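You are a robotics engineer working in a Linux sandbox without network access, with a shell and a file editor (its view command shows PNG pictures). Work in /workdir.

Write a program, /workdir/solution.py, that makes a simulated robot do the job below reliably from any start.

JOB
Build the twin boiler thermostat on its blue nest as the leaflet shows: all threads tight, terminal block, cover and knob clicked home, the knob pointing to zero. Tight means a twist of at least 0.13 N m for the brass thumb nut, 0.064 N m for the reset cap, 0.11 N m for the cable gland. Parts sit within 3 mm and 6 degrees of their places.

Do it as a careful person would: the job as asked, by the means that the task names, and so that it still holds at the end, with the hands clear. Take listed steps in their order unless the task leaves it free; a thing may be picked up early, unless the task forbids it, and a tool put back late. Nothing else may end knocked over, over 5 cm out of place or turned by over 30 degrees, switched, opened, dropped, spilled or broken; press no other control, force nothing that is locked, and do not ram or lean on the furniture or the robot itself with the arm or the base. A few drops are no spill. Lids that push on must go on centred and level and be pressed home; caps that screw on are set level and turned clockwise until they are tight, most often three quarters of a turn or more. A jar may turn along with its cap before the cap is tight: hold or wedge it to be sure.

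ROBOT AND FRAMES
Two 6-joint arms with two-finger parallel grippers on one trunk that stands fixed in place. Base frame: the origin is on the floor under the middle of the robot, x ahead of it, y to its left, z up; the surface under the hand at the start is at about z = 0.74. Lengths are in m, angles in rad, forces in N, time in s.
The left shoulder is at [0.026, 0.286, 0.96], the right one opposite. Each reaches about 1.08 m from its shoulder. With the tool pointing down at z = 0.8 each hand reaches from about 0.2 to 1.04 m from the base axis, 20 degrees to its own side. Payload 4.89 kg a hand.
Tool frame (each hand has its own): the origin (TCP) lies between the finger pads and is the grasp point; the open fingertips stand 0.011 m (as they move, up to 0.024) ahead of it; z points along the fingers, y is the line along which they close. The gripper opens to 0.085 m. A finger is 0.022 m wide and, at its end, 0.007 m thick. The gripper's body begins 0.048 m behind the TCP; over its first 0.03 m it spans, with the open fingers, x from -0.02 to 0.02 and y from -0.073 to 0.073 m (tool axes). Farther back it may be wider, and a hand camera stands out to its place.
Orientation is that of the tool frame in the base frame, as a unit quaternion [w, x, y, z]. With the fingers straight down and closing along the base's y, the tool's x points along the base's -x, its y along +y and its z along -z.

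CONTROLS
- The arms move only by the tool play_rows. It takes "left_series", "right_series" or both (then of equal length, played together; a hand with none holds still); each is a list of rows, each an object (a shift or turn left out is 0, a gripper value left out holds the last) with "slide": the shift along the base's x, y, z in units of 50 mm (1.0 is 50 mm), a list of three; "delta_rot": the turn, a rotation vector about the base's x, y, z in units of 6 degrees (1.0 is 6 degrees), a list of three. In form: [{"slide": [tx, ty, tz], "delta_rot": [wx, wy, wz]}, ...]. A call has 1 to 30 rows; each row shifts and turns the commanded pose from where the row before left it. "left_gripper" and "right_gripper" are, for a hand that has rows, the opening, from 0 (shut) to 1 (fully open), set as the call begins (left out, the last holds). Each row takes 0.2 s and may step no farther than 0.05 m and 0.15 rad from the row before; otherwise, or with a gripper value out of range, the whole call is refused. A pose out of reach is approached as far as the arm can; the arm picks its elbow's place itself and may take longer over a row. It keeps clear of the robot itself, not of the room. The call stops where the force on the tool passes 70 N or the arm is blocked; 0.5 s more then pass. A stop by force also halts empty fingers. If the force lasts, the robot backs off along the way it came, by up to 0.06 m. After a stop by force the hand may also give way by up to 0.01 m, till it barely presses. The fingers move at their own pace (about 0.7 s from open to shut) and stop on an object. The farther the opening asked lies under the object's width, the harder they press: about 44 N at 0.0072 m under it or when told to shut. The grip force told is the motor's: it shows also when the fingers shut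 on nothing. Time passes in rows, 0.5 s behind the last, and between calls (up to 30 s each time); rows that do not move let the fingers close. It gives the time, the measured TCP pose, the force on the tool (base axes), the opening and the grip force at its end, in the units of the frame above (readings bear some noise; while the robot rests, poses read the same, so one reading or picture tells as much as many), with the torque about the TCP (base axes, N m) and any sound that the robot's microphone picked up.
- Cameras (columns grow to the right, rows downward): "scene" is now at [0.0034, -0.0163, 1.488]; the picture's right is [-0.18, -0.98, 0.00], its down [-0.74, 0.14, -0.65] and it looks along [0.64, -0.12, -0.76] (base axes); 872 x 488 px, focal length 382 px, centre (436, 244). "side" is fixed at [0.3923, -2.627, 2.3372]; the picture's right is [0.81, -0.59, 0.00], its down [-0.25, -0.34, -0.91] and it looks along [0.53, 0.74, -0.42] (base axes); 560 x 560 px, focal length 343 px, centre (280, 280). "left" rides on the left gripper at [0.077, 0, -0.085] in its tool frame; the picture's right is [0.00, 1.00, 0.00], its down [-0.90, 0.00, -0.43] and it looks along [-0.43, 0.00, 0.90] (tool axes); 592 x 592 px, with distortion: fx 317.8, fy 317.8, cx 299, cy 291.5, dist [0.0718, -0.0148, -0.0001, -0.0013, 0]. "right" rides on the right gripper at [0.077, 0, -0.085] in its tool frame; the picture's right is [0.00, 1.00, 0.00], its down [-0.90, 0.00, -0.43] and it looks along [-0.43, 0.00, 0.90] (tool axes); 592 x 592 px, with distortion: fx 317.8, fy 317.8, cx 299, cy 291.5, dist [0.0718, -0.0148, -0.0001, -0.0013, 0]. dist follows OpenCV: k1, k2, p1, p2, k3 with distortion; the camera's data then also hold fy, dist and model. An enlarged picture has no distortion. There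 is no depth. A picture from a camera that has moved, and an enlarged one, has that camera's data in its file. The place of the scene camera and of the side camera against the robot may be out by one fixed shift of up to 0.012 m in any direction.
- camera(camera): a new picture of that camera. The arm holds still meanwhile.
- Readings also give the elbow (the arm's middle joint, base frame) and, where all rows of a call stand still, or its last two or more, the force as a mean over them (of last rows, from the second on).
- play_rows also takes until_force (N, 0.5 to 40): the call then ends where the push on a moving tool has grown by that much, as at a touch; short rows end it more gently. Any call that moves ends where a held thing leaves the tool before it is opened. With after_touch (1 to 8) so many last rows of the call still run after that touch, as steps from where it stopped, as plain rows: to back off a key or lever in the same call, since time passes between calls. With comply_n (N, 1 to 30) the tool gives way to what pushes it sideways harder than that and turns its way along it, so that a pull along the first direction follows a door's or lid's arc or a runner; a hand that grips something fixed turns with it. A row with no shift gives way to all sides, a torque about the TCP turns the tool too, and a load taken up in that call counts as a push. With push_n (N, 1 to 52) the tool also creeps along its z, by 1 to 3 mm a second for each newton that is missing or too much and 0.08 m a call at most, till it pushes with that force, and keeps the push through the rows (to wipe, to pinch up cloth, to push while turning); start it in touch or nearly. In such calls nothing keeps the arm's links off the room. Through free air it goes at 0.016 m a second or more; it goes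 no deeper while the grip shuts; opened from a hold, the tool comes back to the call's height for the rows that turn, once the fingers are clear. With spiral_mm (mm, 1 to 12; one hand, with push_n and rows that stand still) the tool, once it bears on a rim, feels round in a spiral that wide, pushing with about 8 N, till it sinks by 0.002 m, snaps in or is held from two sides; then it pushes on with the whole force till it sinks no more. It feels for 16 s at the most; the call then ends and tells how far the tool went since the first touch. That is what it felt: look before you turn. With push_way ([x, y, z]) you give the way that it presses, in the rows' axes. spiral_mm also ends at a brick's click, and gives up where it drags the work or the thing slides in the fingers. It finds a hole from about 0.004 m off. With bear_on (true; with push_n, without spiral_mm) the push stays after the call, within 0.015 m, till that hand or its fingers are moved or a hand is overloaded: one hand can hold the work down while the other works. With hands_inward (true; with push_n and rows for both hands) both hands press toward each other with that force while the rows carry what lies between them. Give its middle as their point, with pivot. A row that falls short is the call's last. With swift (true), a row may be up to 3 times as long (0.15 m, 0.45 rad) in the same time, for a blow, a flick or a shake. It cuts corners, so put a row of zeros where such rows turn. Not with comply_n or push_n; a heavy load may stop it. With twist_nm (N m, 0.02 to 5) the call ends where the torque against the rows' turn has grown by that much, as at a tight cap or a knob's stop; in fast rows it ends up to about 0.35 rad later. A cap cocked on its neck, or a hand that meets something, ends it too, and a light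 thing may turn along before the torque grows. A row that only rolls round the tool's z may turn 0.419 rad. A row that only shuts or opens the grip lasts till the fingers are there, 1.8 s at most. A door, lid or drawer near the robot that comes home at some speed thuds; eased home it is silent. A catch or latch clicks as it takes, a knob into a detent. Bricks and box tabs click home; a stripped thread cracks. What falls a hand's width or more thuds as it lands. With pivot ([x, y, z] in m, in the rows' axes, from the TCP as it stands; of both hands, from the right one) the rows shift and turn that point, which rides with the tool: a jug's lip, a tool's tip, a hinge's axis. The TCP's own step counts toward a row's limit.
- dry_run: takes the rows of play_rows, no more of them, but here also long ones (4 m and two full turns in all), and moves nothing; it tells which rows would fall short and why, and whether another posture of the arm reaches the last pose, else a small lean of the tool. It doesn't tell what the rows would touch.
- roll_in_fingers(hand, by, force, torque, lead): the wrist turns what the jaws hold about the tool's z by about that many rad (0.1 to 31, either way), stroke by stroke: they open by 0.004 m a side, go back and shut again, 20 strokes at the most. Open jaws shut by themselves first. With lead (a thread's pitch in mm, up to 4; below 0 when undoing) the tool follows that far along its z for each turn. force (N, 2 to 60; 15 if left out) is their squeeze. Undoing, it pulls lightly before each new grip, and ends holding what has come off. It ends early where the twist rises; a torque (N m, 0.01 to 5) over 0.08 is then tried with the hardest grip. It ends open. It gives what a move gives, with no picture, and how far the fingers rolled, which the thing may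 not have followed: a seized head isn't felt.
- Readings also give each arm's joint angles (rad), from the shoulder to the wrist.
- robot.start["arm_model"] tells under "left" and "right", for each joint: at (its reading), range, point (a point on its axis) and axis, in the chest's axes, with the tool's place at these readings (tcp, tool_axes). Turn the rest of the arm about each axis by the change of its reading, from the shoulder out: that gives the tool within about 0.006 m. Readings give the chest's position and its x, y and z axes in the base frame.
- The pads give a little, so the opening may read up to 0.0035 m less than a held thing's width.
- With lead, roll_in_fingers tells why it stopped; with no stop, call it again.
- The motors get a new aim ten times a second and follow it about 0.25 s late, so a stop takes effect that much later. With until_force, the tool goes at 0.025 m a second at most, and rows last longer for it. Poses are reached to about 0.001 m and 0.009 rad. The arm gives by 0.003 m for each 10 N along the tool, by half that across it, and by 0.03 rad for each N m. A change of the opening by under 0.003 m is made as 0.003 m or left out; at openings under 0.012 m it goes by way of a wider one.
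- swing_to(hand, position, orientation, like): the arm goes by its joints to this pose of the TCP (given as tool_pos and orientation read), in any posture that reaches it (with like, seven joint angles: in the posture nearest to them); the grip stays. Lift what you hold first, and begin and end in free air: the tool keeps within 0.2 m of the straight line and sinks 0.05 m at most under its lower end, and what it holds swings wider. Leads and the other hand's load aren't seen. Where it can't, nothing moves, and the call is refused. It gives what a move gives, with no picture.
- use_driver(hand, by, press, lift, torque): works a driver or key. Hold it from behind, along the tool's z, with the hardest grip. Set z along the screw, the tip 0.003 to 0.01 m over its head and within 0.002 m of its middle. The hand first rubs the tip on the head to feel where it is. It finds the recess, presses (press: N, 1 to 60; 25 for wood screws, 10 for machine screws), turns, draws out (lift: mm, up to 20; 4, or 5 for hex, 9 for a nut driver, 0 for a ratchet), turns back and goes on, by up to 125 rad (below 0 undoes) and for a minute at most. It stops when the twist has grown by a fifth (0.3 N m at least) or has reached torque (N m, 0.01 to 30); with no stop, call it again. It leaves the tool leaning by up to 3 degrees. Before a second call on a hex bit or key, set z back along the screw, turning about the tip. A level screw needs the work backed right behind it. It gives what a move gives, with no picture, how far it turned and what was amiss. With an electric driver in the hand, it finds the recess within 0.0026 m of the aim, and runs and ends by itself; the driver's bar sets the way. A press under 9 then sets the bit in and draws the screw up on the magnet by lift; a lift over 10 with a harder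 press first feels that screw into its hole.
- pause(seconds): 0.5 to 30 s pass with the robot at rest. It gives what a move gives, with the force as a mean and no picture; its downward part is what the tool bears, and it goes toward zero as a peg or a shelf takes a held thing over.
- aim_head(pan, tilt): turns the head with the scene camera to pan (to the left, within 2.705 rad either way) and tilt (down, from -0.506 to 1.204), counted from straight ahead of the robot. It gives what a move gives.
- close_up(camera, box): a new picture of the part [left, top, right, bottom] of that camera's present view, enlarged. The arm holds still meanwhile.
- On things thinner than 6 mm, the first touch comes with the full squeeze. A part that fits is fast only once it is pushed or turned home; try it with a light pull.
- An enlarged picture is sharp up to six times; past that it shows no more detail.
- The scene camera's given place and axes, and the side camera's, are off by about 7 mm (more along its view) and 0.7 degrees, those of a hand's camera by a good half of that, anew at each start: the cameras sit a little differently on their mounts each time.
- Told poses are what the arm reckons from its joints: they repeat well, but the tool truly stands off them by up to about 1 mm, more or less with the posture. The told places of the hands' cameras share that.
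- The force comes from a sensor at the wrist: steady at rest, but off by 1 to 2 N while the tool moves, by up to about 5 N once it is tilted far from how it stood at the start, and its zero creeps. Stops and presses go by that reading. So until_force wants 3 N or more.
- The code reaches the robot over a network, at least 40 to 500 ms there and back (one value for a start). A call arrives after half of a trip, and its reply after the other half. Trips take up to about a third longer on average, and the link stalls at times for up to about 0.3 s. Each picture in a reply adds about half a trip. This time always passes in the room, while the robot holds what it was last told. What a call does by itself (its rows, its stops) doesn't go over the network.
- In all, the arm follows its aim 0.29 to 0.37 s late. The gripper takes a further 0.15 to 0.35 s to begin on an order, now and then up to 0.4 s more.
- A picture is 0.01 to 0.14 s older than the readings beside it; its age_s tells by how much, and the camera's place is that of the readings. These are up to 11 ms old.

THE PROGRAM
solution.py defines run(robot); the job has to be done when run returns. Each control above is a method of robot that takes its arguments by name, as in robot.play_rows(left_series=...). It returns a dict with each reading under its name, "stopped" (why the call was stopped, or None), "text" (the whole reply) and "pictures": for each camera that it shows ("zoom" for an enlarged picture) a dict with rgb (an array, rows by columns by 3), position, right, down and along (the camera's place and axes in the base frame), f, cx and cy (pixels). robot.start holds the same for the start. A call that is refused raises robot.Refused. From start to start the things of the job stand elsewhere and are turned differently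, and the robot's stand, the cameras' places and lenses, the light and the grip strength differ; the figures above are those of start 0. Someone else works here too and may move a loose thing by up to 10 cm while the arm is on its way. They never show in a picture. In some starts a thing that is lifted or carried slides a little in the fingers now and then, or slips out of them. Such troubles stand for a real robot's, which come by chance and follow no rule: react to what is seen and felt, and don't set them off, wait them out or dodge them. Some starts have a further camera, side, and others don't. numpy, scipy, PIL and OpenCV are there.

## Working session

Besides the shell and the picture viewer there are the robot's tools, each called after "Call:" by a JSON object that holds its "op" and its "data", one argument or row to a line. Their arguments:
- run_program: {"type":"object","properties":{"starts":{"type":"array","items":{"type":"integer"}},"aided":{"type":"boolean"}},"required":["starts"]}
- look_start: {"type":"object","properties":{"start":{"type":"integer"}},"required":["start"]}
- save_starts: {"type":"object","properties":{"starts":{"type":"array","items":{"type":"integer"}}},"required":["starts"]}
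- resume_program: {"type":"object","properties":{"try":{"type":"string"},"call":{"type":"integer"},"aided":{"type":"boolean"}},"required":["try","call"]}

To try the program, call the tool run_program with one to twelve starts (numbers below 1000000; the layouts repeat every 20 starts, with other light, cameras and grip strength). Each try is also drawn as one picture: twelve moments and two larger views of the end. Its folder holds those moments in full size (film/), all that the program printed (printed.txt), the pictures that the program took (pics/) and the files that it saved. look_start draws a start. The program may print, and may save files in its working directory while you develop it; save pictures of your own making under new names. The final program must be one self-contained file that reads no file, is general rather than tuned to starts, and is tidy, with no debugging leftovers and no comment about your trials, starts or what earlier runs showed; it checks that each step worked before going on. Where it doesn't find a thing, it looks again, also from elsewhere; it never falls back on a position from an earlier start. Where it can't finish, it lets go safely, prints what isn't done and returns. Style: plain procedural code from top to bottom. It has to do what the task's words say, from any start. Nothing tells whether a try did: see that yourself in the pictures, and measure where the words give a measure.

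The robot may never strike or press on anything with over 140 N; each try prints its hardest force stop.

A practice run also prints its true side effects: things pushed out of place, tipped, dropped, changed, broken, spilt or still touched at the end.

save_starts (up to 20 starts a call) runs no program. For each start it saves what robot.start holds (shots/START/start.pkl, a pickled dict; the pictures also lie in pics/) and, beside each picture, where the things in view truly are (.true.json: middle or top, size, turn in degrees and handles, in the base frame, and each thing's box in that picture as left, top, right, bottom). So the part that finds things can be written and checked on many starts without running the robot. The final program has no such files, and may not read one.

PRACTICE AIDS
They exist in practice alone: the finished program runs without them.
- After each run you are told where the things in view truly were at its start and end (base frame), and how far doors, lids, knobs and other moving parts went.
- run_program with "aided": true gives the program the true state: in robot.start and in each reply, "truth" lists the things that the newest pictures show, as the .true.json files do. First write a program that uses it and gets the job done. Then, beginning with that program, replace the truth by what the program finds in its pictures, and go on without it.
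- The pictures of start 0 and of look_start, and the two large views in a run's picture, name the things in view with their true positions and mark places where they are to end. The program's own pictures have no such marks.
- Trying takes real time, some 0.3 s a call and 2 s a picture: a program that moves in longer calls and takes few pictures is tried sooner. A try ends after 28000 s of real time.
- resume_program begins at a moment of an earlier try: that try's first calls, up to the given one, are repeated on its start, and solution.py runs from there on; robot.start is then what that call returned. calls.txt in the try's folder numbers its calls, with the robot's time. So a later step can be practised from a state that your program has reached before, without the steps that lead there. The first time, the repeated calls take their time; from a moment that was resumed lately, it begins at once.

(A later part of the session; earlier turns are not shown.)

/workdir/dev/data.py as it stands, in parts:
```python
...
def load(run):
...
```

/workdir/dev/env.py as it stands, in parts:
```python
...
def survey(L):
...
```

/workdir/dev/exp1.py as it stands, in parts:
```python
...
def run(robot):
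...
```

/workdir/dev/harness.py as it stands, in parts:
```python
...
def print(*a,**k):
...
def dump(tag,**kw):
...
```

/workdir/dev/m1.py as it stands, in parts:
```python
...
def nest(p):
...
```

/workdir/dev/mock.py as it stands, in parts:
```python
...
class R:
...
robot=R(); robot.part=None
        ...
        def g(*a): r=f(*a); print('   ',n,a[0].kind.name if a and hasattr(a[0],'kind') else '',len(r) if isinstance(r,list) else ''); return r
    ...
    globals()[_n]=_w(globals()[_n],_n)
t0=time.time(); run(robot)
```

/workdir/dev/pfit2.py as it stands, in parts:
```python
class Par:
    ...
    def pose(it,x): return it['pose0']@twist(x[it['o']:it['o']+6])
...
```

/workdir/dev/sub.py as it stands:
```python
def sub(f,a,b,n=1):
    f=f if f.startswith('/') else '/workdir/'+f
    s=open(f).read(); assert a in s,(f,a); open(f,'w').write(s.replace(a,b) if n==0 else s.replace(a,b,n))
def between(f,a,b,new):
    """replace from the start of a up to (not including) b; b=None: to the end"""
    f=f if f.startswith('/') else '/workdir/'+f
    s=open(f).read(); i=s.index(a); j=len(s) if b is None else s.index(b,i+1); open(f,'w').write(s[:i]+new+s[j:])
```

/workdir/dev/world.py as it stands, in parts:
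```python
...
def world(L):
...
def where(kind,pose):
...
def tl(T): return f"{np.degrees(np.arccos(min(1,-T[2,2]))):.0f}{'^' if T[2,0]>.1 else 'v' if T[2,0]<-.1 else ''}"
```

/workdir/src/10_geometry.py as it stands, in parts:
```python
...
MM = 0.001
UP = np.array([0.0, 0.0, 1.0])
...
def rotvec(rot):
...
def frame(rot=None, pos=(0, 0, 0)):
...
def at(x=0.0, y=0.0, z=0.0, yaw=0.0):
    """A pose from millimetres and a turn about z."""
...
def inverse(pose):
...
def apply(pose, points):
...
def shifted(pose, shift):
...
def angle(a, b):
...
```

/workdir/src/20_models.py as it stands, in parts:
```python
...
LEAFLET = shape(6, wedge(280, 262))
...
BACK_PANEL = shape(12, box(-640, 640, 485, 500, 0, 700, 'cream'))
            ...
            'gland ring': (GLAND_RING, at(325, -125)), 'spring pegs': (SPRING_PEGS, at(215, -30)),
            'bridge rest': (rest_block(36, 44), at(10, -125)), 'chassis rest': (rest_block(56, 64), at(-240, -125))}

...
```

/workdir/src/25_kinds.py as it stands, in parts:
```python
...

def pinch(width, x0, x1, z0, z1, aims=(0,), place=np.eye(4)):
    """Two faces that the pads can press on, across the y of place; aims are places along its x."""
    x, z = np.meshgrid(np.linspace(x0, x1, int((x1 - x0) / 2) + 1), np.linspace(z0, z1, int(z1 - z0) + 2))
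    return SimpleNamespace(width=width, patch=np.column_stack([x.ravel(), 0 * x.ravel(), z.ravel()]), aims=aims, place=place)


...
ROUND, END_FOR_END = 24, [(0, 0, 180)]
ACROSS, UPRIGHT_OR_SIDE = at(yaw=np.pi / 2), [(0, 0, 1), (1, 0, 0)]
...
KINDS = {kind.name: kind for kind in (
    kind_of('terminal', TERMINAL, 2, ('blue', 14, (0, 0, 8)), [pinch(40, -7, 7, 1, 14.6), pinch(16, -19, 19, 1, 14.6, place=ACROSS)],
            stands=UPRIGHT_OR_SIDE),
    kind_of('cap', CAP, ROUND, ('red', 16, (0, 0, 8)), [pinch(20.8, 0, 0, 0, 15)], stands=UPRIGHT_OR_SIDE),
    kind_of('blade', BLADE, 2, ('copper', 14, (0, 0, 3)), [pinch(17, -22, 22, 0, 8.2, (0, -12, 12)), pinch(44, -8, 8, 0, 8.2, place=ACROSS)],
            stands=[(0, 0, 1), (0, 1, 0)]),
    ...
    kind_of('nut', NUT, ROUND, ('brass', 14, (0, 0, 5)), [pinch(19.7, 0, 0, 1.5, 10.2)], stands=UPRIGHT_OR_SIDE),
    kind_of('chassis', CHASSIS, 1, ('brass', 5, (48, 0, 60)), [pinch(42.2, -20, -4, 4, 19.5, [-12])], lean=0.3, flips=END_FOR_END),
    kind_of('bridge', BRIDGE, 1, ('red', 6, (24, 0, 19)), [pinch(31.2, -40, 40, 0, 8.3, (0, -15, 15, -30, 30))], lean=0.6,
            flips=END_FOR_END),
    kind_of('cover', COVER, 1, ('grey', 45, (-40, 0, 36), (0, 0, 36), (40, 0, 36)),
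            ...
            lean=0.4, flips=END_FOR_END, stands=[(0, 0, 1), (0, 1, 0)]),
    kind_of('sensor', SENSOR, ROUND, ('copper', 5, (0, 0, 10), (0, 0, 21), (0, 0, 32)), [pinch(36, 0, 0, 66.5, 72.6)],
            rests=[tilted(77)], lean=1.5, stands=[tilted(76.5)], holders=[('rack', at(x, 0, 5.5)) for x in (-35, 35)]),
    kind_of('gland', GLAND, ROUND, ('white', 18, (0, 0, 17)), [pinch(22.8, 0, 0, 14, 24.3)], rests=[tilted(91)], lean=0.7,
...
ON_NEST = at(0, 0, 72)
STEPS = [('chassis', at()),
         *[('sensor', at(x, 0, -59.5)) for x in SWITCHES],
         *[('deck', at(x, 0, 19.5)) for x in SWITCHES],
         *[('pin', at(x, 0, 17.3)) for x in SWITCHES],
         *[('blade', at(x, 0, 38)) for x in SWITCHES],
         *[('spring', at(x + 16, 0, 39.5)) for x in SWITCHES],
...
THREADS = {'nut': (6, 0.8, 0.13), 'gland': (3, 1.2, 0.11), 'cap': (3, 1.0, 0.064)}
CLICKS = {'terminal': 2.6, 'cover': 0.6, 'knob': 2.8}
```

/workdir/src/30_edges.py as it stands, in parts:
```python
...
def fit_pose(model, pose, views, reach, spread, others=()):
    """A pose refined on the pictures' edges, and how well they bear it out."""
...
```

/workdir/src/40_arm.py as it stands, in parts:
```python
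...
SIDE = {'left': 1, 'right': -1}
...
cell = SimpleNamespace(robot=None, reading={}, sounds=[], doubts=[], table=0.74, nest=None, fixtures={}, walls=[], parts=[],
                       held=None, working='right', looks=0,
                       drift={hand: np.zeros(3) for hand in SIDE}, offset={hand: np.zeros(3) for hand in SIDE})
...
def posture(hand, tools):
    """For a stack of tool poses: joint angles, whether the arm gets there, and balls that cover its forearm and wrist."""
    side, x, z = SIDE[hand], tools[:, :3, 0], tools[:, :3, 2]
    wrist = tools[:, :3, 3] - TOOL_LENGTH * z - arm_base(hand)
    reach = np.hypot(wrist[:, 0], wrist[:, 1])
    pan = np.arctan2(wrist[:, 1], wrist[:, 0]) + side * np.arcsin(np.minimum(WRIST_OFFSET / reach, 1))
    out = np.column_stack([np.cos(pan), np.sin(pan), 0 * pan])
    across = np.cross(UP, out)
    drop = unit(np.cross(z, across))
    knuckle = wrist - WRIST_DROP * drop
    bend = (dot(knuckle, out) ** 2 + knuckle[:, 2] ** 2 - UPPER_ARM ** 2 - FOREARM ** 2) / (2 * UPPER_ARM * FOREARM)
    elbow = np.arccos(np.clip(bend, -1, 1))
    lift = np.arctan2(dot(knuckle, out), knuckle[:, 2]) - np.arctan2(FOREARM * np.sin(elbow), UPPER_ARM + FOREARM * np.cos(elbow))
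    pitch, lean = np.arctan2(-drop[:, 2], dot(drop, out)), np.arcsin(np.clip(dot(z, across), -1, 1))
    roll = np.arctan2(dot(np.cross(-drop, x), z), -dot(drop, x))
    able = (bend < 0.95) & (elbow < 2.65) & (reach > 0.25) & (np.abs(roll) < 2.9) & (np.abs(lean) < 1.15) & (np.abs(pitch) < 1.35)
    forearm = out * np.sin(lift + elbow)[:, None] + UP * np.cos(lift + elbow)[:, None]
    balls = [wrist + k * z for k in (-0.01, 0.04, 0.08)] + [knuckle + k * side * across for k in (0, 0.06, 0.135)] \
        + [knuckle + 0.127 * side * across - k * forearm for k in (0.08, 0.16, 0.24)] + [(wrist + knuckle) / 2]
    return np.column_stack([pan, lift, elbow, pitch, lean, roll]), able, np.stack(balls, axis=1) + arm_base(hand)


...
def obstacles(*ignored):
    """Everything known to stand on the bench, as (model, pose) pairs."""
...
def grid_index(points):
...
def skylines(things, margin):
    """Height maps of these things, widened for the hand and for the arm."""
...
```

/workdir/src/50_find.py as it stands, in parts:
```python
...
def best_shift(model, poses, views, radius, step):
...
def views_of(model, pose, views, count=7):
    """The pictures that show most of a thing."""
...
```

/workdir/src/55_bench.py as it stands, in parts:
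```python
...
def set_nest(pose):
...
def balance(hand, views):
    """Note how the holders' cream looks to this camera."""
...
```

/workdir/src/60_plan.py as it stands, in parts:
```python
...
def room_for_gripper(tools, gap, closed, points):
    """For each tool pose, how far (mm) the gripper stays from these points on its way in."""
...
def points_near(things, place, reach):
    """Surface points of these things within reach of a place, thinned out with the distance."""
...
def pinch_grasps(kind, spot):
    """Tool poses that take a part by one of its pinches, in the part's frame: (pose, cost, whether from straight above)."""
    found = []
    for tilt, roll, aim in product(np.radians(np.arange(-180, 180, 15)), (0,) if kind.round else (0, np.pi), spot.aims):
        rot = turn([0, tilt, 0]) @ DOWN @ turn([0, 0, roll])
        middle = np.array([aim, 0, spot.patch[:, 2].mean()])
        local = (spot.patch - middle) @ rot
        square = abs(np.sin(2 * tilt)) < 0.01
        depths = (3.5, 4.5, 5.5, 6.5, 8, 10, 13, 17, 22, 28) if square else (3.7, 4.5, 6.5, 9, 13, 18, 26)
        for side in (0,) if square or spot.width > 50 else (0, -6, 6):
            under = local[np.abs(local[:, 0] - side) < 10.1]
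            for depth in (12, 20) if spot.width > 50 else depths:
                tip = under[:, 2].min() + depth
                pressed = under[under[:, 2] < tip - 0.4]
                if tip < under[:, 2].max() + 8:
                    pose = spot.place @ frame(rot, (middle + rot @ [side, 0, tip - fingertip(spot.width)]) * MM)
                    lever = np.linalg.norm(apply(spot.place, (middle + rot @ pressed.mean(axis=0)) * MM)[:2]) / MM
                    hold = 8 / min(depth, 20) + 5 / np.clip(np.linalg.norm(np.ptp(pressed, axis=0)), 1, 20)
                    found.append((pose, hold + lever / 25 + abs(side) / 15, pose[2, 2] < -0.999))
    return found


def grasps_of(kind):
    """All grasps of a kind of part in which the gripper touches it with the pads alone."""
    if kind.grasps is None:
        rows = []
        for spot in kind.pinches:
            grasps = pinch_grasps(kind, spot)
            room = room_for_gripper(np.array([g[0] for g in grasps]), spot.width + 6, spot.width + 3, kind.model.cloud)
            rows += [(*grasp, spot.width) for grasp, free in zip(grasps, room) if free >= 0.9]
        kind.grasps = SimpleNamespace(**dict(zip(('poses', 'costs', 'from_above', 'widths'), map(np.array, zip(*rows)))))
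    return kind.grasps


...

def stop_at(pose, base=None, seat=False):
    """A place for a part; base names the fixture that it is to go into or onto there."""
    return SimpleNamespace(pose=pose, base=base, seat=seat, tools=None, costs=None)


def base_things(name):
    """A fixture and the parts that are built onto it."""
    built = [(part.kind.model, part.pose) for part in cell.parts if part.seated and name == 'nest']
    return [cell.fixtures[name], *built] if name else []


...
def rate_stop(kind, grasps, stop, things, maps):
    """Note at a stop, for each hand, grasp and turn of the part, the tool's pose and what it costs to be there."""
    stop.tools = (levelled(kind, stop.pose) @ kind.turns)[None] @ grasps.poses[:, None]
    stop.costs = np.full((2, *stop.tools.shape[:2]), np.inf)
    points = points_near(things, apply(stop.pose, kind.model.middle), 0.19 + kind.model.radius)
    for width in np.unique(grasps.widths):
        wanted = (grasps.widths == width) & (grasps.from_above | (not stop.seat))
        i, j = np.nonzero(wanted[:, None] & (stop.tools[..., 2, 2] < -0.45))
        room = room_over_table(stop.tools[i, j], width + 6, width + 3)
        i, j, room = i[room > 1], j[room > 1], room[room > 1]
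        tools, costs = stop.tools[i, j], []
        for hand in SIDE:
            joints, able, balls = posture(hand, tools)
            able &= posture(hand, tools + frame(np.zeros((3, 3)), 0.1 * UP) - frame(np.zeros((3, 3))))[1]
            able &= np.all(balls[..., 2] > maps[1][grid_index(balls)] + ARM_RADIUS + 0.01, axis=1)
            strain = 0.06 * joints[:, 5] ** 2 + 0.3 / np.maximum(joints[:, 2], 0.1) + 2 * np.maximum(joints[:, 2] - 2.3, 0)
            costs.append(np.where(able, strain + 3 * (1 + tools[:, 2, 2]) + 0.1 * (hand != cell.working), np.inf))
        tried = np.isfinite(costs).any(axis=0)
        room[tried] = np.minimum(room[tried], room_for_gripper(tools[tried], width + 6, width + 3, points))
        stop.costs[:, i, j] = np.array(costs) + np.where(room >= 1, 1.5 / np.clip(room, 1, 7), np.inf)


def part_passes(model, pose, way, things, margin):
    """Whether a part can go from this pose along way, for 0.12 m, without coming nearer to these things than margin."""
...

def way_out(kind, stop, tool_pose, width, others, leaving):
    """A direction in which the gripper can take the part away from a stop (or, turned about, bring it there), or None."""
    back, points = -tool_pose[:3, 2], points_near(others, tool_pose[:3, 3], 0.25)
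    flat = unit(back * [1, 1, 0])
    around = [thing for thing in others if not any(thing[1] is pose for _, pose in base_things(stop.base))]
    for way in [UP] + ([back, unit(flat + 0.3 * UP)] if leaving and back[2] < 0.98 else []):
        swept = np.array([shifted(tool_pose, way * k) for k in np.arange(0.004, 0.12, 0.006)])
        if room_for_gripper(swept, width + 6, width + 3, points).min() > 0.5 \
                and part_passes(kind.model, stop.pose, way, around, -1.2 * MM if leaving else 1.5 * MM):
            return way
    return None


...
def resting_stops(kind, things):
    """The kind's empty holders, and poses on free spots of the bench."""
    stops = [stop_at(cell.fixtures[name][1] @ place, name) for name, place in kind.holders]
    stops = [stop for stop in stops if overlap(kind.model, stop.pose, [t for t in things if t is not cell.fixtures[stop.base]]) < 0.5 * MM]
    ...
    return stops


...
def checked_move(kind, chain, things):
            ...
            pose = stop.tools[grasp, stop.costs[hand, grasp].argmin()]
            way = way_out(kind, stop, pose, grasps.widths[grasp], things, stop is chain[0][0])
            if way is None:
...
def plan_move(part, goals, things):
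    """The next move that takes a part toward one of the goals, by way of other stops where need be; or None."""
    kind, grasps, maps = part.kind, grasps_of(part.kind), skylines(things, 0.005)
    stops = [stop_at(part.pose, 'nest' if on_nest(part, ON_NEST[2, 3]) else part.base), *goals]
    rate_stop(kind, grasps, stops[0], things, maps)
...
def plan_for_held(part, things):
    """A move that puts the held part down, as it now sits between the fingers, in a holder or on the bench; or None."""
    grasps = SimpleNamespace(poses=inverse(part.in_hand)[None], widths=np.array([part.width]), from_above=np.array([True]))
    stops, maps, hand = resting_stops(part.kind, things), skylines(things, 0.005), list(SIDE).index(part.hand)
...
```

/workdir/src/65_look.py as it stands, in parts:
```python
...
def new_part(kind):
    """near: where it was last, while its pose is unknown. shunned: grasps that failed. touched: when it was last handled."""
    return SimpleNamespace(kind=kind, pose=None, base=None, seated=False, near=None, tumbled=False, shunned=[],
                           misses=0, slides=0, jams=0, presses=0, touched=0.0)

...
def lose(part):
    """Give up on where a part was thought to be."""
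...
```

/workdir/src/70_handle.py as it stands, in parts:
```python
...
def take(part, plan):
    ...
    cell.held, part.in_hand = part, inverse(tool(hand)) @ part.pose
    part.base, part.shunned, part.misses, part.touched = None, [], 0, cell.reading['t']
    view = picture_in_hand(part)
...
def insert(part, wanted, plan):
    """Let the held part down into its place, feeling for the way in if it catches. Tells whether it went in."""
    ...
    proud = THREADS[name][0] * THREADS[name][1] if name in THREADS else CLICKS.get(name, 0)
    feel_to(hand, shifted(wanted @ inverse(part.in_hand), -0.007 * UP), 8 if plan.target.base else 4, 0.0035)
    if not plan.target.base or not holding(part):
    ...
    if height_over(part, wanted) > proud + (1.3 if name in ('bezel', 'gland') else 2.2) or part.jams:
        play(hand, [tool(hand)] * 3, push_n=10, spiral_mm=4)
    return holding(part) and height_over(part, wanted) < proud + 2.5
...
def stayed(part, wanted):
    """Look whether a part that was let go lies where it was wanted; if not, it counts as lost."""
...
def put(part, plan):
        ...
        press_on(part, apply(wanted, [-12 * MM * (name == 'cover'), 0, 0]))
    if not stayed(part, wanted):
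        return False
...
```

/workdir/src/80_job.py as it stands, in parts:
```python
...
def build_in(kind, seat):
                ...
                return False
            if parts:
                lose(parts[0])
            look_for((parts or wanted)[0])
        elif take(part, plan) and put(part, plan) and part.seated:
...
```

View /workdir/view/s.jpg

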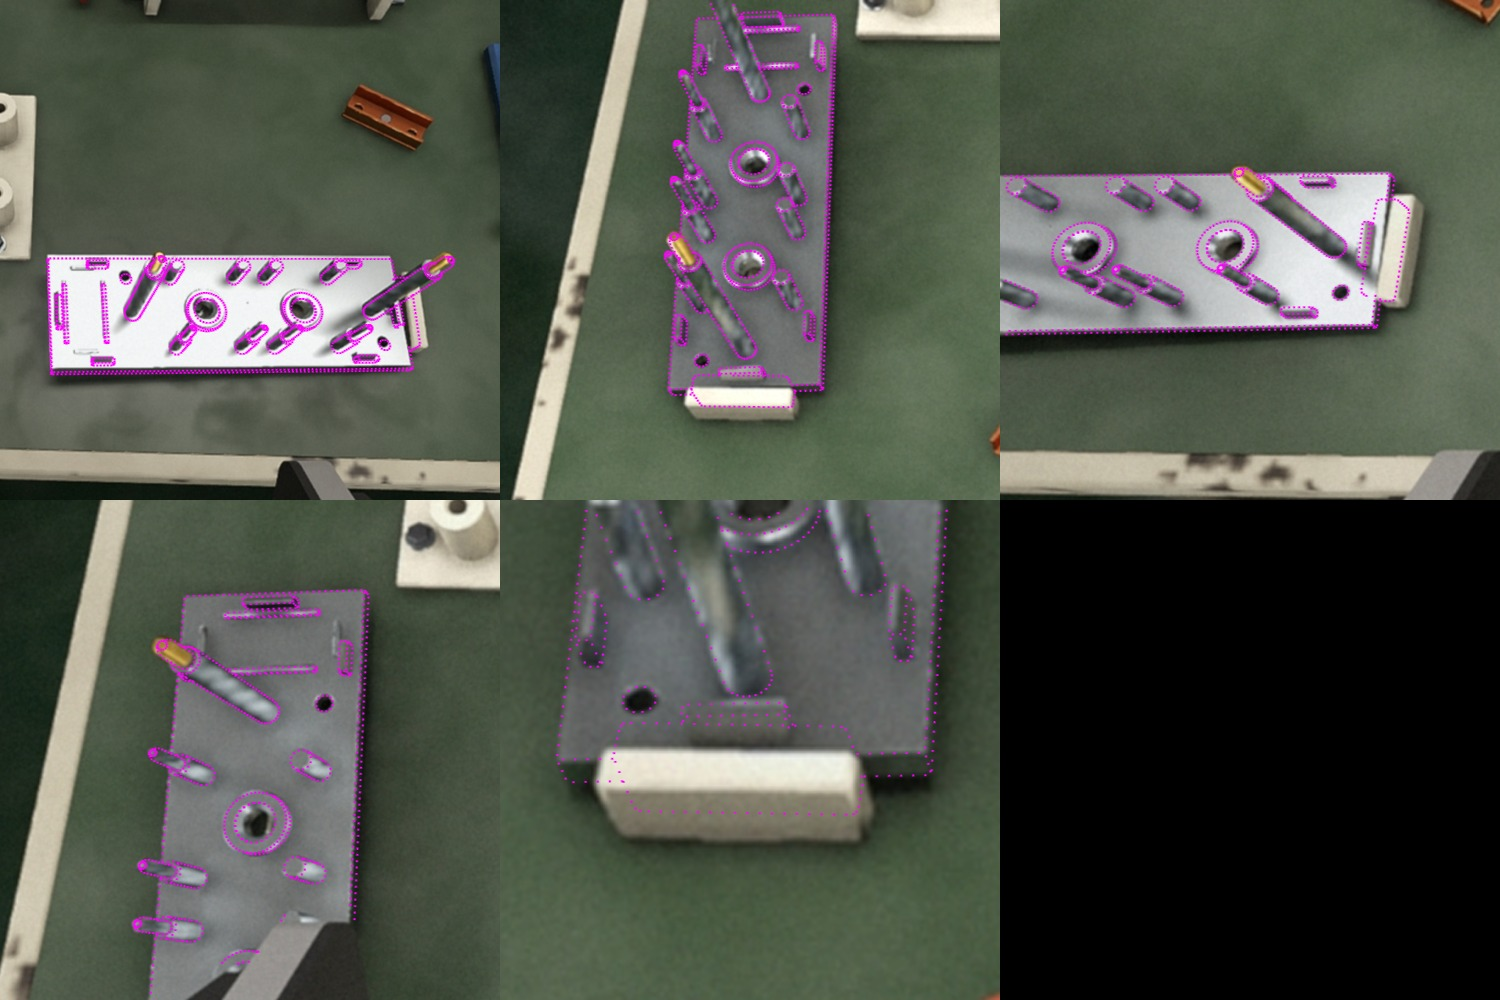

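```bash
cd /workdir; export OMP_NUM_THREADS=1 OPENBLAS_NUM_THREADS=1
cat > /tmp/t3.py <<'E'
exec(open('/workdir/dev/world.py').read())
for L in map(int,sys.argv[1:]):
    d=survey(L); world(L); vs=d['vs']; out=[]
    for h in SIDE: balance(h,[v for v in vs if v.camera==h])
    for n,(m,p) in cell.fixtures.items():
        others=[t for t in obstacles() if t[0] is not m]
        V=views_of(m,p,vs)
        q=best_shift(m,[p@at(yaw=a) for a in np.radians(np.arange(-8,9,2))],V,.015,.0015)
        q,s=fit_pose(m,q,V,2*MM,[.003,.003,.0001,.001,.001,.05],others)
        e=inverse(p)@q; out.append(f"{n[:9]} {(e[:2,3]*1000).round(1)} {np.degrees(rotvec(e[:3,:3])[2]):.1f} s{s:.2f}")
    print(L,' | '.join(out),flush=True)
E
python3 /tmp/t3.py 0 1 2 3 4 5 > /tmp/a.txt & python3 /tmp/t3.py 6 7 8 9 12 16 > /tmp/b.txt; wait; cat /tmp/a.txt /tmp/b.txt; python3 -c "
import json
for L in (0,12):
  print([t['name'] for t in json.load(open(f'/workdir/shots/{L}/pics/000_scene.true.json'))['things']])
"; python3 -c "
import pickle,numpy as np
n=pickle.load(open('/workdir/keep/nests.pkl','rb')); print(type(n)); print({k:(np.round(v[:2,3],3) if hasattr(v,'shape') else v) for k,v in (n.items() if isinstance(n,dict) else enumerate(n))})"
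```

```text
0 nest [-0. -0.] 0.0 s0.61 | rack [-0. -0.] 0.0 s0.63 | pin cups [-0.1  0. ] -0.0 s0.66 | gland rin [0.5 0. ] -0.0 s0.64 | spring pe [ 0.2 -0. ] 0.0 s0.60 | bridge re [ 0. -0.] -0.0 s0.62 | chassis r [5.  0.1] -0.1 s0.61
1 nest [ 0.1 -0. ] 0.0 s0.55 | rack [-0.2 -0.2] 0.0 s0.57 | pin cups [-0.1 -0.6] 0.1 s0.63 | gland rin [0.4 0.1] -0.1 s0.63 | spring pe [0.3 0.1] -0.0 s0.60 | bridge re [-0.  -0.1] 0.0 s0.59 | chassis r [ 5.1 -0.3] 0.2 s0.57
2 nest [0.  0.1] -0.0 s0.66 | rack [-0.1 -0.1] -0.0 s0.63 | pin cups [-0.1 -0. ] -0.0 s0.63 | gland rin [0.1 0. ] 0.0 s0.66 | spring pe [ 0. -0.] -0.0 s0.66 | bridge re [-0.1 -0.1] 0.0 s0.64 | chassis r [ 9. -0.] -6.0 s0.00
3 nest [0. 0.] 0.0 s0.66 | rack [ 0.1 -0.3] -0.1 s0.63 | pin cups [-0.1 -0.2] 0.0 s0.64 | gland rin [0.1 0.1] -0.0 s0.64 | spring pe [-0. -0.] -0.0 s0.66 | bridge re [-0.1 -0. ] -0.0 s0.65 | chassis r [ 5.  12.6] -0.1 s0.09
4 nest [0. 0.] 0.0 s0.62 | rack [0.1 0. ] -0.0 s0.67 | pin cups [-0.1 -0.1] -0.0 s0.66 | gland rin [ 0. -0.] 0.1 s0.63 | spring pe [0. 0.] -0.0 s0.67 | bridge re [ 0.1 -0.1] -0.0 s0.69 | chassis r [-7.2 15.5] 0.2 s0.04
5 nest [-0.1  0.2] 0.1 s0.55 | rack [-0.  -0.1] 0.1 s0.58 | pin cups [-0.1 -0.3] 0.1 s0.64 | gland rin [-0.   0.1] -0.2 s0.61 | spring pe [ 0.1 -0. ] -0.1 s0.63 | bridge re [ 0.2 -0.2] 0.2 s0.69 | chassis r [ 5.1 -0.2] 0.2 s0.61
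6 nest [ 0. -0.] 0.0 s0.57 | rack [-0.  -0.1] 0.0 s0.59 | pin cups [ 0.  -0.2] 0.1 s0.62 | gland rin [-0.1 -0. ] -0.0 s0.61 | spring pe [0.1 0. ] -0.0 s0.66 | bridge re [-0. -0.] -0.0 s0.62 | chassis r [ 5.1 -0.1] 0.0 s0.58
7 nest [-0.1 -0.1] -0.1 s0.52 | rack [ 0.  -0.1] 0.1 s0.56 | pin cups [ 0.  -0.3] 0.0 s0.62 | gland rin [ 0.2 -0.1] -0.1 s0.62 | spring pe [0.1 0.1] -0.1 s0.66 | bridge re [ 0. -0.] -0.1 s0.61 | chassis r [ 6.  -7.3] -5.0 s0.42
8 nest [-0.  0.] -0.0 s0.66 | rack [0.1 0.1] -0.0 s0.67 | pin cups [-0.2  0.2] -0.0 s0.66 | gland rin [ 0.1 -0. ] -0.1 s0.64 | spring pe [ 0.1 -0. ] -0.0 s0.69 | bridge re [ 0.  -0.1] -0.1 s0.70 | chassis r [-10.5  14. ] 4.2 s0.11
9 nest [0.2 0.1] 0.0 s0.53 | rack [-0.1 -0.1] 0.0 s0.62 | pin cups [-0.2 -0.3] -0.0 s0.65 | gland rin [0.1 0. ] 0.1 s0.64 | spring pe [0. 0.] 0.0 s0.64 | bridge re [0.1 0. ] 0.0 s0.66 | chassis r [4.7 0. ] 0.3 s0.56
12 nest [0.1 0. ] -0.0 s0.57 | rack [0.1 0.1] -0.1 s0.52 | pin cups [-0.1  2. ] -0.2 s0.53 | gland rin [-0.2  0. ] -0.0 s0.61 | spring pe [-0.2  0. ] -0.1 s0.63 | bridge re [-0.1 -0. ] -0.0 s0.61 | chassis r [ 5.5 -2.9] 0.7 s0.64
16 nest [-0.   0.2] 0.0 s0.56 | rack [-0.  0.] -0.0 s0.58 | pin cups [-0.1  0. ] 0.1 s0.65 | gland rin [ 0. -0.] 0.1 s0.59 | spring pe [-0.   0.1] -0.1 s0.61 | bridge re [-0.1 -0. ] -0.0 s0.63 | chassis r [ 7.5 -9. ] 0.0 s0.00
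['thermostat chassis', 'bulb sensor', 'ceramic switch deck', 'push pin', 'copper contact blade', 'return spring', 'bulb sensor', 'ceramic switch deck', 'push pin', 'copper contact blade', 'return spring', 'spindle bridge', 'dial bezel', 'terminal block', 'brass thumb nut', 'brass thumb nut']
['thermostat chassis', 'bulb sensor', 'ceramic switch deck', 'push pin', 'copper contact blade', 'return spring', 'bulb sensor', 'ceramic switch deck', 'push pin', 'copper contact blade', 'return spring', 'spindle bridge', 'dial bezel', 'terminal block', 'brass thumb nut', 'brass thumb nut']
<class 'dict'>
{0: array([ 0.681, -0.101]), 1: array([ 0.612, -0.052]), 2: array([ 0.662, -0.053]), 3: array([ 0.624, -0.056]), 4: array([ 0.732, -0.048]), 5: array([0.635, 0.055]), 6: array([0.639, 0.052]), 7: array([ 0.626, -0.05 ]), 8: array([0.619, 0.065]), 9: array([ 0.722, -0.098]), 10: array([ 0.678, -0.037]), 11: array([ 0.724, -0.053]), 12: array([ 0.627, -0.468]), 13: array([0.616, 0.008]), 14: array([ 0.747, -0.048]), 15: array([0.778, 0.115]), 16: array([ 0.779, -0.098]), 17: array([ 0.728, -0.076]), 18: array([0.711, 0.016]), 19: array([ 0.717, -0.016])}
```

```bash
cd /workdir; export OMP_NUM_THREADS=1 OPENBLAS_NUM_THREADS=1
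python3 - <<'E'
import sys; sys.path.insert(0,'dev')
from sub import *
sub('src/20_models.py',"at(-240, -125)","at(-235, -125)")
f='src/60_plan.py'
sub(f,'''"""Tool poses that take a part by one of its pinches, in the part's frame: (pose, cost, whether from straight above)."""''','''"""Tool poses that take a part by one of its pinches, in the part's frame: (pose, cost, lean away from the part's z)."""''')
sub(f,"abs(side) / 15, pose[2, 2] < -0.999))","abs(side) / 15, angle(pose[:3, 2], -UP)))")
sub(f,"'from_above', 'widths'","'leans', 'widths'")
sub(f,"from_above=np.array([True]))","leans=np.zeros(1))")
between(f,"def stop_at(","def base_things",'''def stop_at(pose, base=None, seat=False, drop=0.0):
    """A place for a part. base: the fixture that it is to go into or onto there. drop: how far it may still sink when let go."""
    return SimpleNamespace(pose=pose, base=base, seat=seat, drop=drop, tools=None, costs=None, slack=None)


''')
sub(f,'''    for width in np.unique(grasps.widths):
        wanted = (grasps.widths == width) & (grasps.from_above | (not stop.seat))
''','''    most_lean = np.pi if not stop.seat else 0.01 if kind.name in THREADS or kind.name in CLICKS else 0.27
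    lift = frame(np.zeros((3, 3)), max(0.1, kind.model.high[2] + 0.05) * UP) - frame(np.zeros((3, 3)))
    for width in np.unique(grasps.widths):
        wanted = (grasps.widths == width) & (grasps.leans <= most_lean)
''')
sub(f,"able &= posture(hand, tools + frame(np.zeros((3, 3)), 0.1 * UP) - frame(np.zeros((3, 3))))[1]","able &= posture(hand, tools + lift)[1]")
sub(f,"        stop.costs[:, i, j] = np.array(costs) + np.where(room >= 1, 1.5 / np.clip(room, 1, 7), np.inf)","        stop.costs[:, i, j] = np.array(costs) + np.where(room >= 1, 1.5 / np.clip(room, 1, 7), np.inf) + 8 * stop.seat * grasps.leans[i]")
sub(f,"def way_out(kind, stop, tool_pose, width, others, leaving):","def way_out(kind, stop, tool_pose, width, others):")
sub(f,"if leaving and back[2] < 0.98 else []","if stop.slack and back[2] < 0.98 else []")
sub(f,"-1.2 * MM if leaving else 1.5 * MM):","-stop.slack if stop.slack else 1.5 * MM):")
sub(f,"grasps.widths[grasp], things, stop is chain[0][0])","grasps.widths[grasp], things)")
sub(f,'''    """A place for a part. base: the fixture that it is to go into or onto there. drop: how far it may still sink when let go."""
''','''    """A place for a part. base: the fixture that it is to go into or onto there. drop: how far it may still sink when let go.
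    slack: for the place where it lies now, how deep it may seem to reach into its neighbours on the way out."""
''')
sub(f,"seat=False, drop=0.0):","seat=False, drop=0.0, slack=0.0):"); sub(f,"drop=drop, tools=None, costs=None, slack=None)","drop=drop, slack=slack, tools=None, costs=None)")
sub(f,"else part.base), *goals]","else part.base, slack=1.2 * MM * (1 + part.stuck)), *goals]")
sub(f,"stops = [stop_at(cell.fixtures[name][1] @ place, name) for name, place in kind.holders]","stops = [stop_at(shifted(cell.fixtures[name][1] @ place, 2.5 * MM * UP), name, drop=2.5 * MM) for name, place in kind.holders]")
sub('src/65_look.py',"misses=0, slides=0,","misses=0, stuck=0, slides=0,")
sub('src/80_job.py',"            if parts:\n                lose(parts[0])","            if parts:\n                parts[0].stuck += 1\n                lose(parts[0])")
f='src/70_handle.py'
sub(f,"part.base, part.shunned, part.misses, part.touched = None, [], 0, cell.reading['t']","part.base, part.shunned, part.misses, part.stuck, part.touched = None, [], 0, 0, cell.reading['t']")
sub(f,"    if not stayed(part, wanted):","    if not stayed(part, shifted(wanted, -plan.target.drop * UP)):")
sub(f,"push_n=10, spiral_mm=4)","push_n=10, spiral_mm=4, push_way=[0, 0, -1])")
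sub(f,"shifted(wanted @ inverse(part.in_hand), -0.007 * UP), 8","shifted(wanted @ inverse(part.in_hand), -(0.007 + plan.target.drop) * UP), 8")
E
cat > dev/mockall.sh <<'E'
#!/bin/bash
# mockall.sh P seed layouts...
cd /workdir; export OMP_NUM_THREADS=1 OPENBLAS_NUM_THREADS=1; P=$1; S=$2; shift; shift
printf '%s\n' "$@" | xargs -P2 -I{} sh -c "timeout 500 python3 dev/mock.py {} $P $S > /tmp/mk{}.txt 2>&1"
for L in "$@"; do echo "== $L: $(grep -c ' ok' /tmp/mk$L.txt) $(grep -v ' ok' /tmp/mk$L.txt | grep -v -e '^cal' -e bench_pic -e pictures_around| tr -s ' ' | tr '\n' ';' | cut -c1-600) || $(grep 'None ok' /tmp/mk$L.txt | awk '{print $4}' | tr '\n' ' ') $(grep ' ok' /tmp/mk$L.txt | tail -1)"; done
E
chmod +x dev/mockall.sh; dev/mockall.sh 0 0 2 4 5 12 16 0
```

```text
== 2: 29 [70 t109 r13] sensor left -> rack TAKE FAILED;[70 t109 r19] sensor left -> rack TAKE FAILED;The thermostat is built.; || sensor deck blade cover cover knob  [682 t1014 r117] knob right -> nest ok
== 4: 16  move_away gland ; look_for bridge ; look_for bridge ; look_for bridge ;Not done: bridge, nut, nut, cover, gland, cap, bezel, knob; || sensor  [346 t497 r42] gland right -> gland ring ok
== 5: 26 The thermostat is built.; || cover cover cap  [633 t952 r83] knob right -> nest ok
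== 12: 4  look_for sensor ; look_for sensor ; look_for sensor ;Not done: sensor, deck, deck, pin, pin, blade, blade, spring, spring, terminal, bridge, nut, nut, cover, gland, cap, bezel, knob; || sensor  [112 t179 r19] sensor right -> nest ok
== 16: 6  look_for sensor ; move_away blade ; move_away deck ; move_away pin ; look_for sensor ; look_for sensor ;Not done: sensor, deck, deck, pin, pin, blade, blade, spring, spring, terminal, bridge, nut, nut, cover, gland, cap, bezel, knob; || blade deck pin  [161 t255 r61] pin left -> None ok
== 0: 29 The thermostat is built.; || sensor sensor blade cover cover gland  [681 t1019 r101] knob right -> nest ok
```

```bash
cd /workdir; export OMP_NUM_THREADS=1 OPENBLAS_NUM_THREADS=1
python3 - <<'E'
import sys; sys.path.insert(0,'dev')
from sub import *
sub('dev/mock.py',"t0=time.time(); run(robot)",'''_nm=next_move
def next_move(parts,seat):
    r=_nm(parts,seat)
    if r[1] is None or r[0].kind is not parts[0].kind:
        f=f'/tmp/noplan{L}_{robot.n}.pkl'; print('    dump',f)
        pickle.dump(dict(parts=[{**{k:v for k,v in vars(p).items() if k!='trace'},'kind':p.kind.name} for p in cell.parts],leaflet=cell.walls[0][1],index=[p is parts[0] for p in cell.parts].index(True),nest=cell.nest),open(f,'wb'))
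    return r
t0=time.time(); run(robot)''')
E
cat > dev/noplan.py <<'E'
exec(open('/workdir/dev/world.py').read())
def load_state(f):
    d=pickle.load(open(f,'rb')); set_nest(d['nest']); cell.table=d['nest'][2,3]; cell.walls=[(LEAFLET,d['leaflet']),(BACK_PANEL,cell.nest)]
    cell.parts=[SimpleNamespace(**{**vars(new_part(None)),**p,'kind':KINDS[p['kind']]}) for p in d['parts']]; return cell.parts[d['index']]
def name_of(p): return ([n for n,(m,q) in cell.fixtures.items() if q is p]+[q.kind.name for q in cell.parts if q.pose is p]+['wall'])[0]
_w=way_out
def way_out(kind,stop,tp,width,others):
    r=_w(kind,stop,tp,width,others)
    if r is None:
        around=[thing for thing in others if not any(thing[1] is pose for _, pose in base_things(stop.base))]
        swept=np.array([shifted(tp,UP*k) for k in np.arange(0.004,0.12,0.006)])
        print('    no way',stop.base,'slack' if stop.slack else '',tl(tp),'part:',[name_of(p) for m,p in around if not part_passes(kind.model,stop.pose,UP,[(m,p)],-stop.slack if stop.slack else 1.5*MM)],
              'hand:',[name_of(p) for m,p in others if room_for_gripper(swept,width+6,width+3,points_near([(m,p)],tp[:3,3],.25)).min()<=.5])
    return r
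if __name__=='__main__':
  for f in sys.argv[1:]:
    part=load_state(f); kind=part.kind; g=grasps_of(kind); things=obstacles(part); maps=skylines(things,.005); print(f,kind.name,where(kind,part.pose),part.base)
    s=stop_at(part.pose); rate_stop(kind,g,s,things,maps); ok=np.isfinite(s.costs).any(axis=2); print('  source ok',ok.sum(1),'leans',np.unique(np.degrees(g.leans[ok.any(0)]).round()))
    if not ok.any():
        for t in things:
            s=stop_at(part.pose); rest=[o for o in things if o is not t]; rate_stop(kind,g,s,rest,skylines(rest,.005))
            if np.isfinite(s.costs).any(): print('    free without',name_of(t[1]))
    seat=cell.nest@ON_NEST@STEPS[sum(p.seated for p in cell.parts)][1]
    s2=stop_at(seat,'nest',True); rate_stop(kind,g,s2,things,maps); oks=np.isfinite(s2.costs).any(axis=2); print('  seat ok',oks.sum(1),[np.unique(np.degrees(g.leans[o]).round()) for o in oks],'common',(ok&oks).sum(1))
    for r in resting_stops(kind,things)[:3]:
        rate_stop(kind,g,r,things,maps); ok2=np.isfinite(r.costs).any(axis=2); print('   ',r.base,ok2.sum(1),[np.unique(np.degrees(g.leans[o]).round()) for o in ok2],'common',(ok&ok2).sum(1),'with seat',(ok2&oks).sum(1))
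    m=plan_move(part,[s2],things); print('  plan',m and (m.hand,m.target.base))
E
dev/mockall.sh 0 0 4 12 16; for L in 4 12 16; do python3 dev/noplan.py $(ls /tmp/noplan${L}_*.pkl | sort -V | head -1); done
```

```text
== 4: 16  move_away gland ; dump /tmp/noplan4_337.pkl; dump /tmp/noplan4_356.pkl; look_for bridge ; dump /tmp/noplan4_364.pkl; look_for bridge ; dump /tmp/noplan4_373.pkl; look_for bridge ; dump /tmp/noplan4_381.pkl;Not done: bridge, nut, nut, cover, gland, cap, bezel, knob; || sensor  [346 t497 r41] gland right -> gland ring ok
== 12: 4  dump /tmp/noplan12_122.pkl; look_for sensor ; dump /tmp/noplan12_126.pkl; look_for sensor ; dump /tmp/noplan12_132.pkl; look_for sensor ; dump /tmp/noplan12_138.pkl;Not done: sensor, deck, deck, pin, pin, blade, blade, spring, spring, terminal, bridge, nut, nut, cover, gland, cap, bezel, knob; || sensor  [112 t179 r19] sensor right -> nest ok
== 16: 6  dump /tmp/noplan16_109.pkl; look_for sensor ; move_away blade ; dump /tmp/noplan16_117.pkl; move_away deck ; dump /tmp/noplan16_135.pkl; move_away pin ; dump /tmp/noplan16_152.pkl; dump /tmp/noplan16_169.pkl; look_for sensor ; dump /tmp/noplan16_177.pkl; look_for sensor ; dump /tmp/noplan16_185.pkl;Not done: sensor, deck, deck, pin, pin, blade, blade, spring, spring, terminal, bridge, nut, nut, cover, gland, cap, bezel, knob; || blade deck pin  [161 t255 r57] pin left -> None ok
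/tmp/noplan4_337.pkl bridge [  76. -100.   24.] up[-0.    0.49  0.87] z[0.15 0.47 0.87] None
  source ok [0 0] leans []
  seat ok [402 408] [array([ 0., 15.]), array([ 0., 15.])] common [0 0]
    None [500   0] [array([ 0., 15., 30., 45.]), array([], dtype=float64)] common [0 0] with seat [212   0]
    None [305   0] [array([ 0., 15., 30., 45., 60.]), array([], dtype=float64)] common [0 0] with seat [128   0]
    None [130   0] [array([ 0., 15., 30., 45.]), array([], dtype=float64)] common [0 0] with seat [60  0]
  plan None
/tmp/noplan12_122.pkl sensor [-413.  248.   10.] up[0.98 0.06 0.2 ] z[0.93 0.31 0.2 ] None
  source ok [0 0] leans []
    free without wall
  seat ok [0 5] [array([], dtype=float64), array([0.])] common [0 0]
    rack [ 0 25] [array([], dtype=float64), array([ 0., 15., 30., 45.])] common [0 0] with seat [0 5]
    rack [ 0 25] [array([], dtype=float64), array([ 0., 15., 30., 45.])] common [0 0] with seat [0 5]
    None [0 0] [array([], dtype=float64), array([], dtype=float64)] common [0 0] with seat [0 0]
  plan None
/tmp/noplan16_109.pkl sensor [-19. 102.  12.] up[ 0.98 -0.01  0.2 ] z[-0.97 -0.12  0.2 ] None
  source ok [0 6] leans [135.]
  seat ok [0 5] [array([], dtype=float64), array([0.])] common [0 0]
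    rack [27  8] [array([ 0., 15., 30., 45., 60.]), array([30., 45.])] common [0 0] with seat [0 0]
    rack [25 20] [array([ 0., 15., 30., 45.]), array([15., 30., 45.])] common [0 0] with seat [0 0]
    None [50 92] [array([30., 45., 60.]), array([ 75.,  90., 105., 120., 135.])] common [0 6] with seat [0 0]
  plan None
```

```bash
cd /workdir; export OMP_NUM_THREADS=1 OPENBLAS_NUM_THREADS=1
python3 - <<'E'
import sys; sys.path.insert(0,'dev')
from sub import *
f='src/25_kinds.py'
sub(f,'''def pinch(width, x0, x1, z0, z1, aims=(0,), place=np.eye(4)):
    """Two faces that the pads can press on, across the y of place; aims are places along its x."""''','''def pinch(width, x0, x1, z0, z1, aims=(0,), place=np.eye(4), makeshift=False):
    """Two faces that the pads can press on, across the y of place; aims are places along its x.
    A makeshift one only serves to get a part out of an awkward place."""''')
sub(f,"    return SimpleNamespace(width=width, patch=np.column_stack([x.ravel(), 0 * x.ravel(), z.ravel()]), aims=aims, place=place)",
"    return SimpleNamespace(width=width, patch=np.column_stack([x.ravel(), 0 * x.ravel(), z.ravel()]), aims=aims, place=place,\n                           makeshift=makeshift)")
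sub(f,"[pinch(42.2, -20, -4, 4, 19.5, [-12])], lean=0.3, flips=END_FOR_END),","\n            [pinch(42.2, -20, -4, 4, 19.5, [-12]), pinch(7.7, 0, 0, 25, 54, place=at(48) @ ACROSS, makeshift=True)],\n            lean=0.3, flips=END_FOR_END),")
sub(f,"[pinch(31.2, -40, 40, 0, 8.3, (0, -15, 15, -30, 30))], lean=0.6,\n            flips=END_FOR_END),","\n            [pinch(31.2, -40, 40, 0, 8.3, (0, -15, 15, -30, 30)), pinch(5.8, 0, 0, 10, 34, place=at(-24) @ ACROSS, makeshift=True)],\n            lean=0.6, flips=END_FOR_END),")
sub(f,"[pinch(36, 0, 0, 66.5, 72.6)],\n","\n            [pinch(36, 0, 0, 66.5, 72.6), pinch(6.5, 0, 0, 18, 39, makeshift=True)],\n")
s=open('/workdir/'+f).read().replace(", \n",",\n"); open('/workdir/'+f,'w').write(s)
f='src/60_plan.py'
sub(f,"product(np.radians(np.arange(-180, 180, 15)), (0,)","product(np.radians([-7, 7, *range(-180, 180, 15)]), (0,)")
sub(f,"found.append((pose, hold + lever / 25 + abs(side) / 15, angle(pose[:3, 2], -UP)))","lean = np.pi if spot.makeshift else angle(pose[:3, 2], -UP)\n                    found.append((pose, hold + lever / 25 + abs(side) / 15 + 4 * spot.makeshift, lean))")
sub(f,"max(0.1, kind.model.high[2] + 0.05) * UP)","max(0.09, (kind.model.high[2] + 0.05) * bool(stop.base)) * UP)")
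sub('src/40_arm.py',"(bend < 0.95)","(bend < 0.975)")
E
for f in /tmp/noplan4_337.pkl /tmp/noplan12_122.pkl /tmp/noplan16_109.pkl; do python3 dev/noplan.py $f; done
```

```text
/tmp/noplan4_337.pkl bridge [  76. -100.   24.] up[-0.    0.49  0.87] z[0.15 0.47 0.87] None
  source ok [176 211] leans [180.]
  seat ok [738 738] [array([ 0.,  7., 15.]), array([ 0.,  7., 15.])] common [0 0]
    None [773   0] [array([  0.,   7.,  15.,  30.,  45., 180.]), array([], dtype=float64)] common [0 0] with seat [396   0]
    None [645   0] [array([  0.,   7.,  15.,  30.,  45.,  60., 180.]), array([], dtype=float64)] common [36  0] with seat [278   0]
    None [507   0] [array([  0.,   7.,  15.,  30.,  45., 180.]), array([], dtype=float64)] common [147   0] with seat [127   0]
  plan ('right', None)
/tmp/noplan12_122.pkl sensor [-413.  248.   10.] up[0.98 0.06 0.2 ] z[0.93 0.31 0.2 ] None
  source ok [0 0] leans []
    free without wall
  seat ok [ 0 11] [array([], dtype=float64), array([0., 7.])] common [0 0]
    rack [ 0 43] [array([], dtype=float64), array([  0.,   7.,  15.,  30.,  45., 180.])] common [0 0] with seat [ 0 11]
    rack [ 0 41] [array([], dtype=float64), array([ 0.,  7., 15., 30., 45.])] common [0 0] with seat [ 0 11]
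    None [0 8] [array([], dtype=float64), array([180.])] common [0 0] with seat [0 0]
  plan None
/tmp/noplan16_109.pkl sensor [-19. 102.  12.] up[ 0.98 -0.01  0.2 ] z[-0.97 -0.12  0.2 ] None
  source ok [ 0 39] leans [135. 180.]
  seat ok [ 6 11] [array([7.]), array([0., 7.])] common [0 0]
    rack [43 10] [array([ 0.,  7., 15., 30., 45., 60.]), array([ 30.,  45., 180.])] common [0 0] with seat [6 0]
    rack [41 20] [array([ 0.,  7., 15., 30., 45.]), array([15., 30., 45.])] common [0 0] with seat [6 0]
    None [ 94 164] [array([ 30.,  45.,  60.,  75., 180.]), array([ 45.,  60.,  75.,  90., 105., 120., 135., 180.])] common [ 0 34] with seat [0 0]
  plan ('right', None)
```

```bash
cd /workdir; export OMP_NUM_THREADS=1 OPENBLAS_NUM_THREADS=1
cat > /tmp/t4.py <<'E'
__name__='x'; exec(open('/workdir/dev/noplan.py').read())
part=load_state('/tmp/noplan12_122.pkl'); kind=part.kind; g=grasps_of(kind); things=obstacles(part)
print('leaflet',(inverse(cell.nest)@cell.walls[0][1])[:3,3],np.degrees(rotvec((inverse(cell.nest)@cell.walls[0][1])[:3,:3])), 'sensor base',part.pose[:3,3])
rest=[o for o in things if o[0] is not LEAFLET]; s=stop_at(part.pose); rate_stop(kind,g,s,rest,skylines(rest,.005)); maps=skylines(things,.005)
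H,I,J=np.nonzero(np.isfinite(s.costs)); print(len(H)); rows=[]
for h,i,j in zip(H,I,J):
    T=s.tools[i,j]; q,able,b=posture(list(SIDE)[h],T[None]); b=b[0]
    d=cKDTree(apply(cell.walls[0][1],LEAFLET.cloud)).query(b)[0]
    rows.append((d.min(),h,tl(T),np.degrees(g.leans[i]).round(),d.argmin(),(b[:,2]-maps[1][grid_index(b)]-.07).min().round(3),q[0].round(2)))
for r in sorted(rows,key=lambda r:-r[0])[:12]: print(r)
E
python3 /tmp/t4.py; ls runs/006_start12/ runs/006_start12/pics | head -30; ls shots/12/pics
```

```text
leaflet [-0.011  0.254 -0.   ] [-0.029 -0.01   4.541] sensor base [ 1.099 -0.323  0.743]
20
(np.float64(0.0822325033360747), np.int64(1), '36v', np.float64(45.0), np.int64(2), np.float64(-0.015), array([-0.22,  1.42,  0.39, -0.37,  0.52, -1.36]))
(np.float64(0.08223250333607464), np.int64(1), '36^', np.float64(45.0), np.int64(2), np.float64(-0.015), array([-0.22,  1.42,  0.39, -0.37,  0.52,  1.78]))
(np.float64(0.08203623014270432), np.int64(1), '36v', np.float64(45.0), np.int64(1), np.float64(-0.012), array([-0.22,  1.43,  0.37, -0.37,  0.52, -1.36]))
(np.float64(0.08203623014270428), np.int64(1), '36^', np.float64(45.0), np.int64(1), np.float64(-0.012), array([-0.22,  1.43,  0.37, -0.37,  0.52,  1.78]))
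(np.float64(0.08201648182395686), np.int64(1), '36v', np.float64(45.0), np.int64(2), np.float64(-0.02), array([-0.22,  1.41,  0.4 , -0.37,  0.52, -1.36]))
(np.float64(0.08201648182395681), np.int64(1), '36^', np.float64(45.0), np.int64(2), np.float64(-0.02), array([-0.22,  1.41,  0.4 , -0.37,  0.52,  1.78]))
(np.float64(0.08194358281845024), np.int64(1), '36v', np.float64(45.0), np.int64(2), np.float64(-0.019), array([-0.23,  1.41,  0.4 , -0.37,  0.52, -1.36]))
(np.float64(0.08194358281845014), np.int64(1), '36^', np.float64(45.0), np.int64(2), np.float64(-0.019), array([-0.23,  1.41,  0.4 , -0.37,  0.52,  1.78]))
(np.float64(0.07631397078679121), np.int64(1), '36v', np.float64(45.0), np.int64(2), np.float64(-0.034), array([-0.23,  1.41,  0.41, -0.36,  0.52, -1.37]))
(np.float64(0.07631397078679115), np.int64(1), '36^', np.float64(45.0), np.int64(2), np.float64(-0.034), array([-0.23,  1.41,  0.41, -0.36,  0.52,  1.77]))
(np.float64(0.07623561904773901), np.int64(1), '36v', np.float64(45.0), np.int64(2), np.float64(-0.033), array([-0.23,  1.4 ,  0.41, -0.36,  0.52, -1.37]))
(np.float64(0.07623561904773897), np.int64(1), '36^', np.float64(45.0), np.int64(2), np.float64(-0.033), array([-0.23,  1.4 ,  0.41, -0.36,  0.52,  1.77]))
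runs/006_start12/:
calls.txt
film
film.png
pics
printed.txt
solution.py

runs/006_start12/pics:
000_left.json
000_left.png
000_right.json
000_right.png
000_scene.json
000_scene.png
005_scene.json
005_scene.png
006_zoom.json
006_zoom.png
009_zoom.json
009_zoom.png
010_zoom.json
010_zoom.png
014_zoom.json
014_zoom.png
015_zoom.json
015_zoom.png
017_zoom.json
017_zoom.png
020_zoom.json
000_left.json
000_left.png
000_left.true.json
000_right.json
000_right.png
000_right.true.json
000_scene.json
000_scene.png
000_scene.true.json
```

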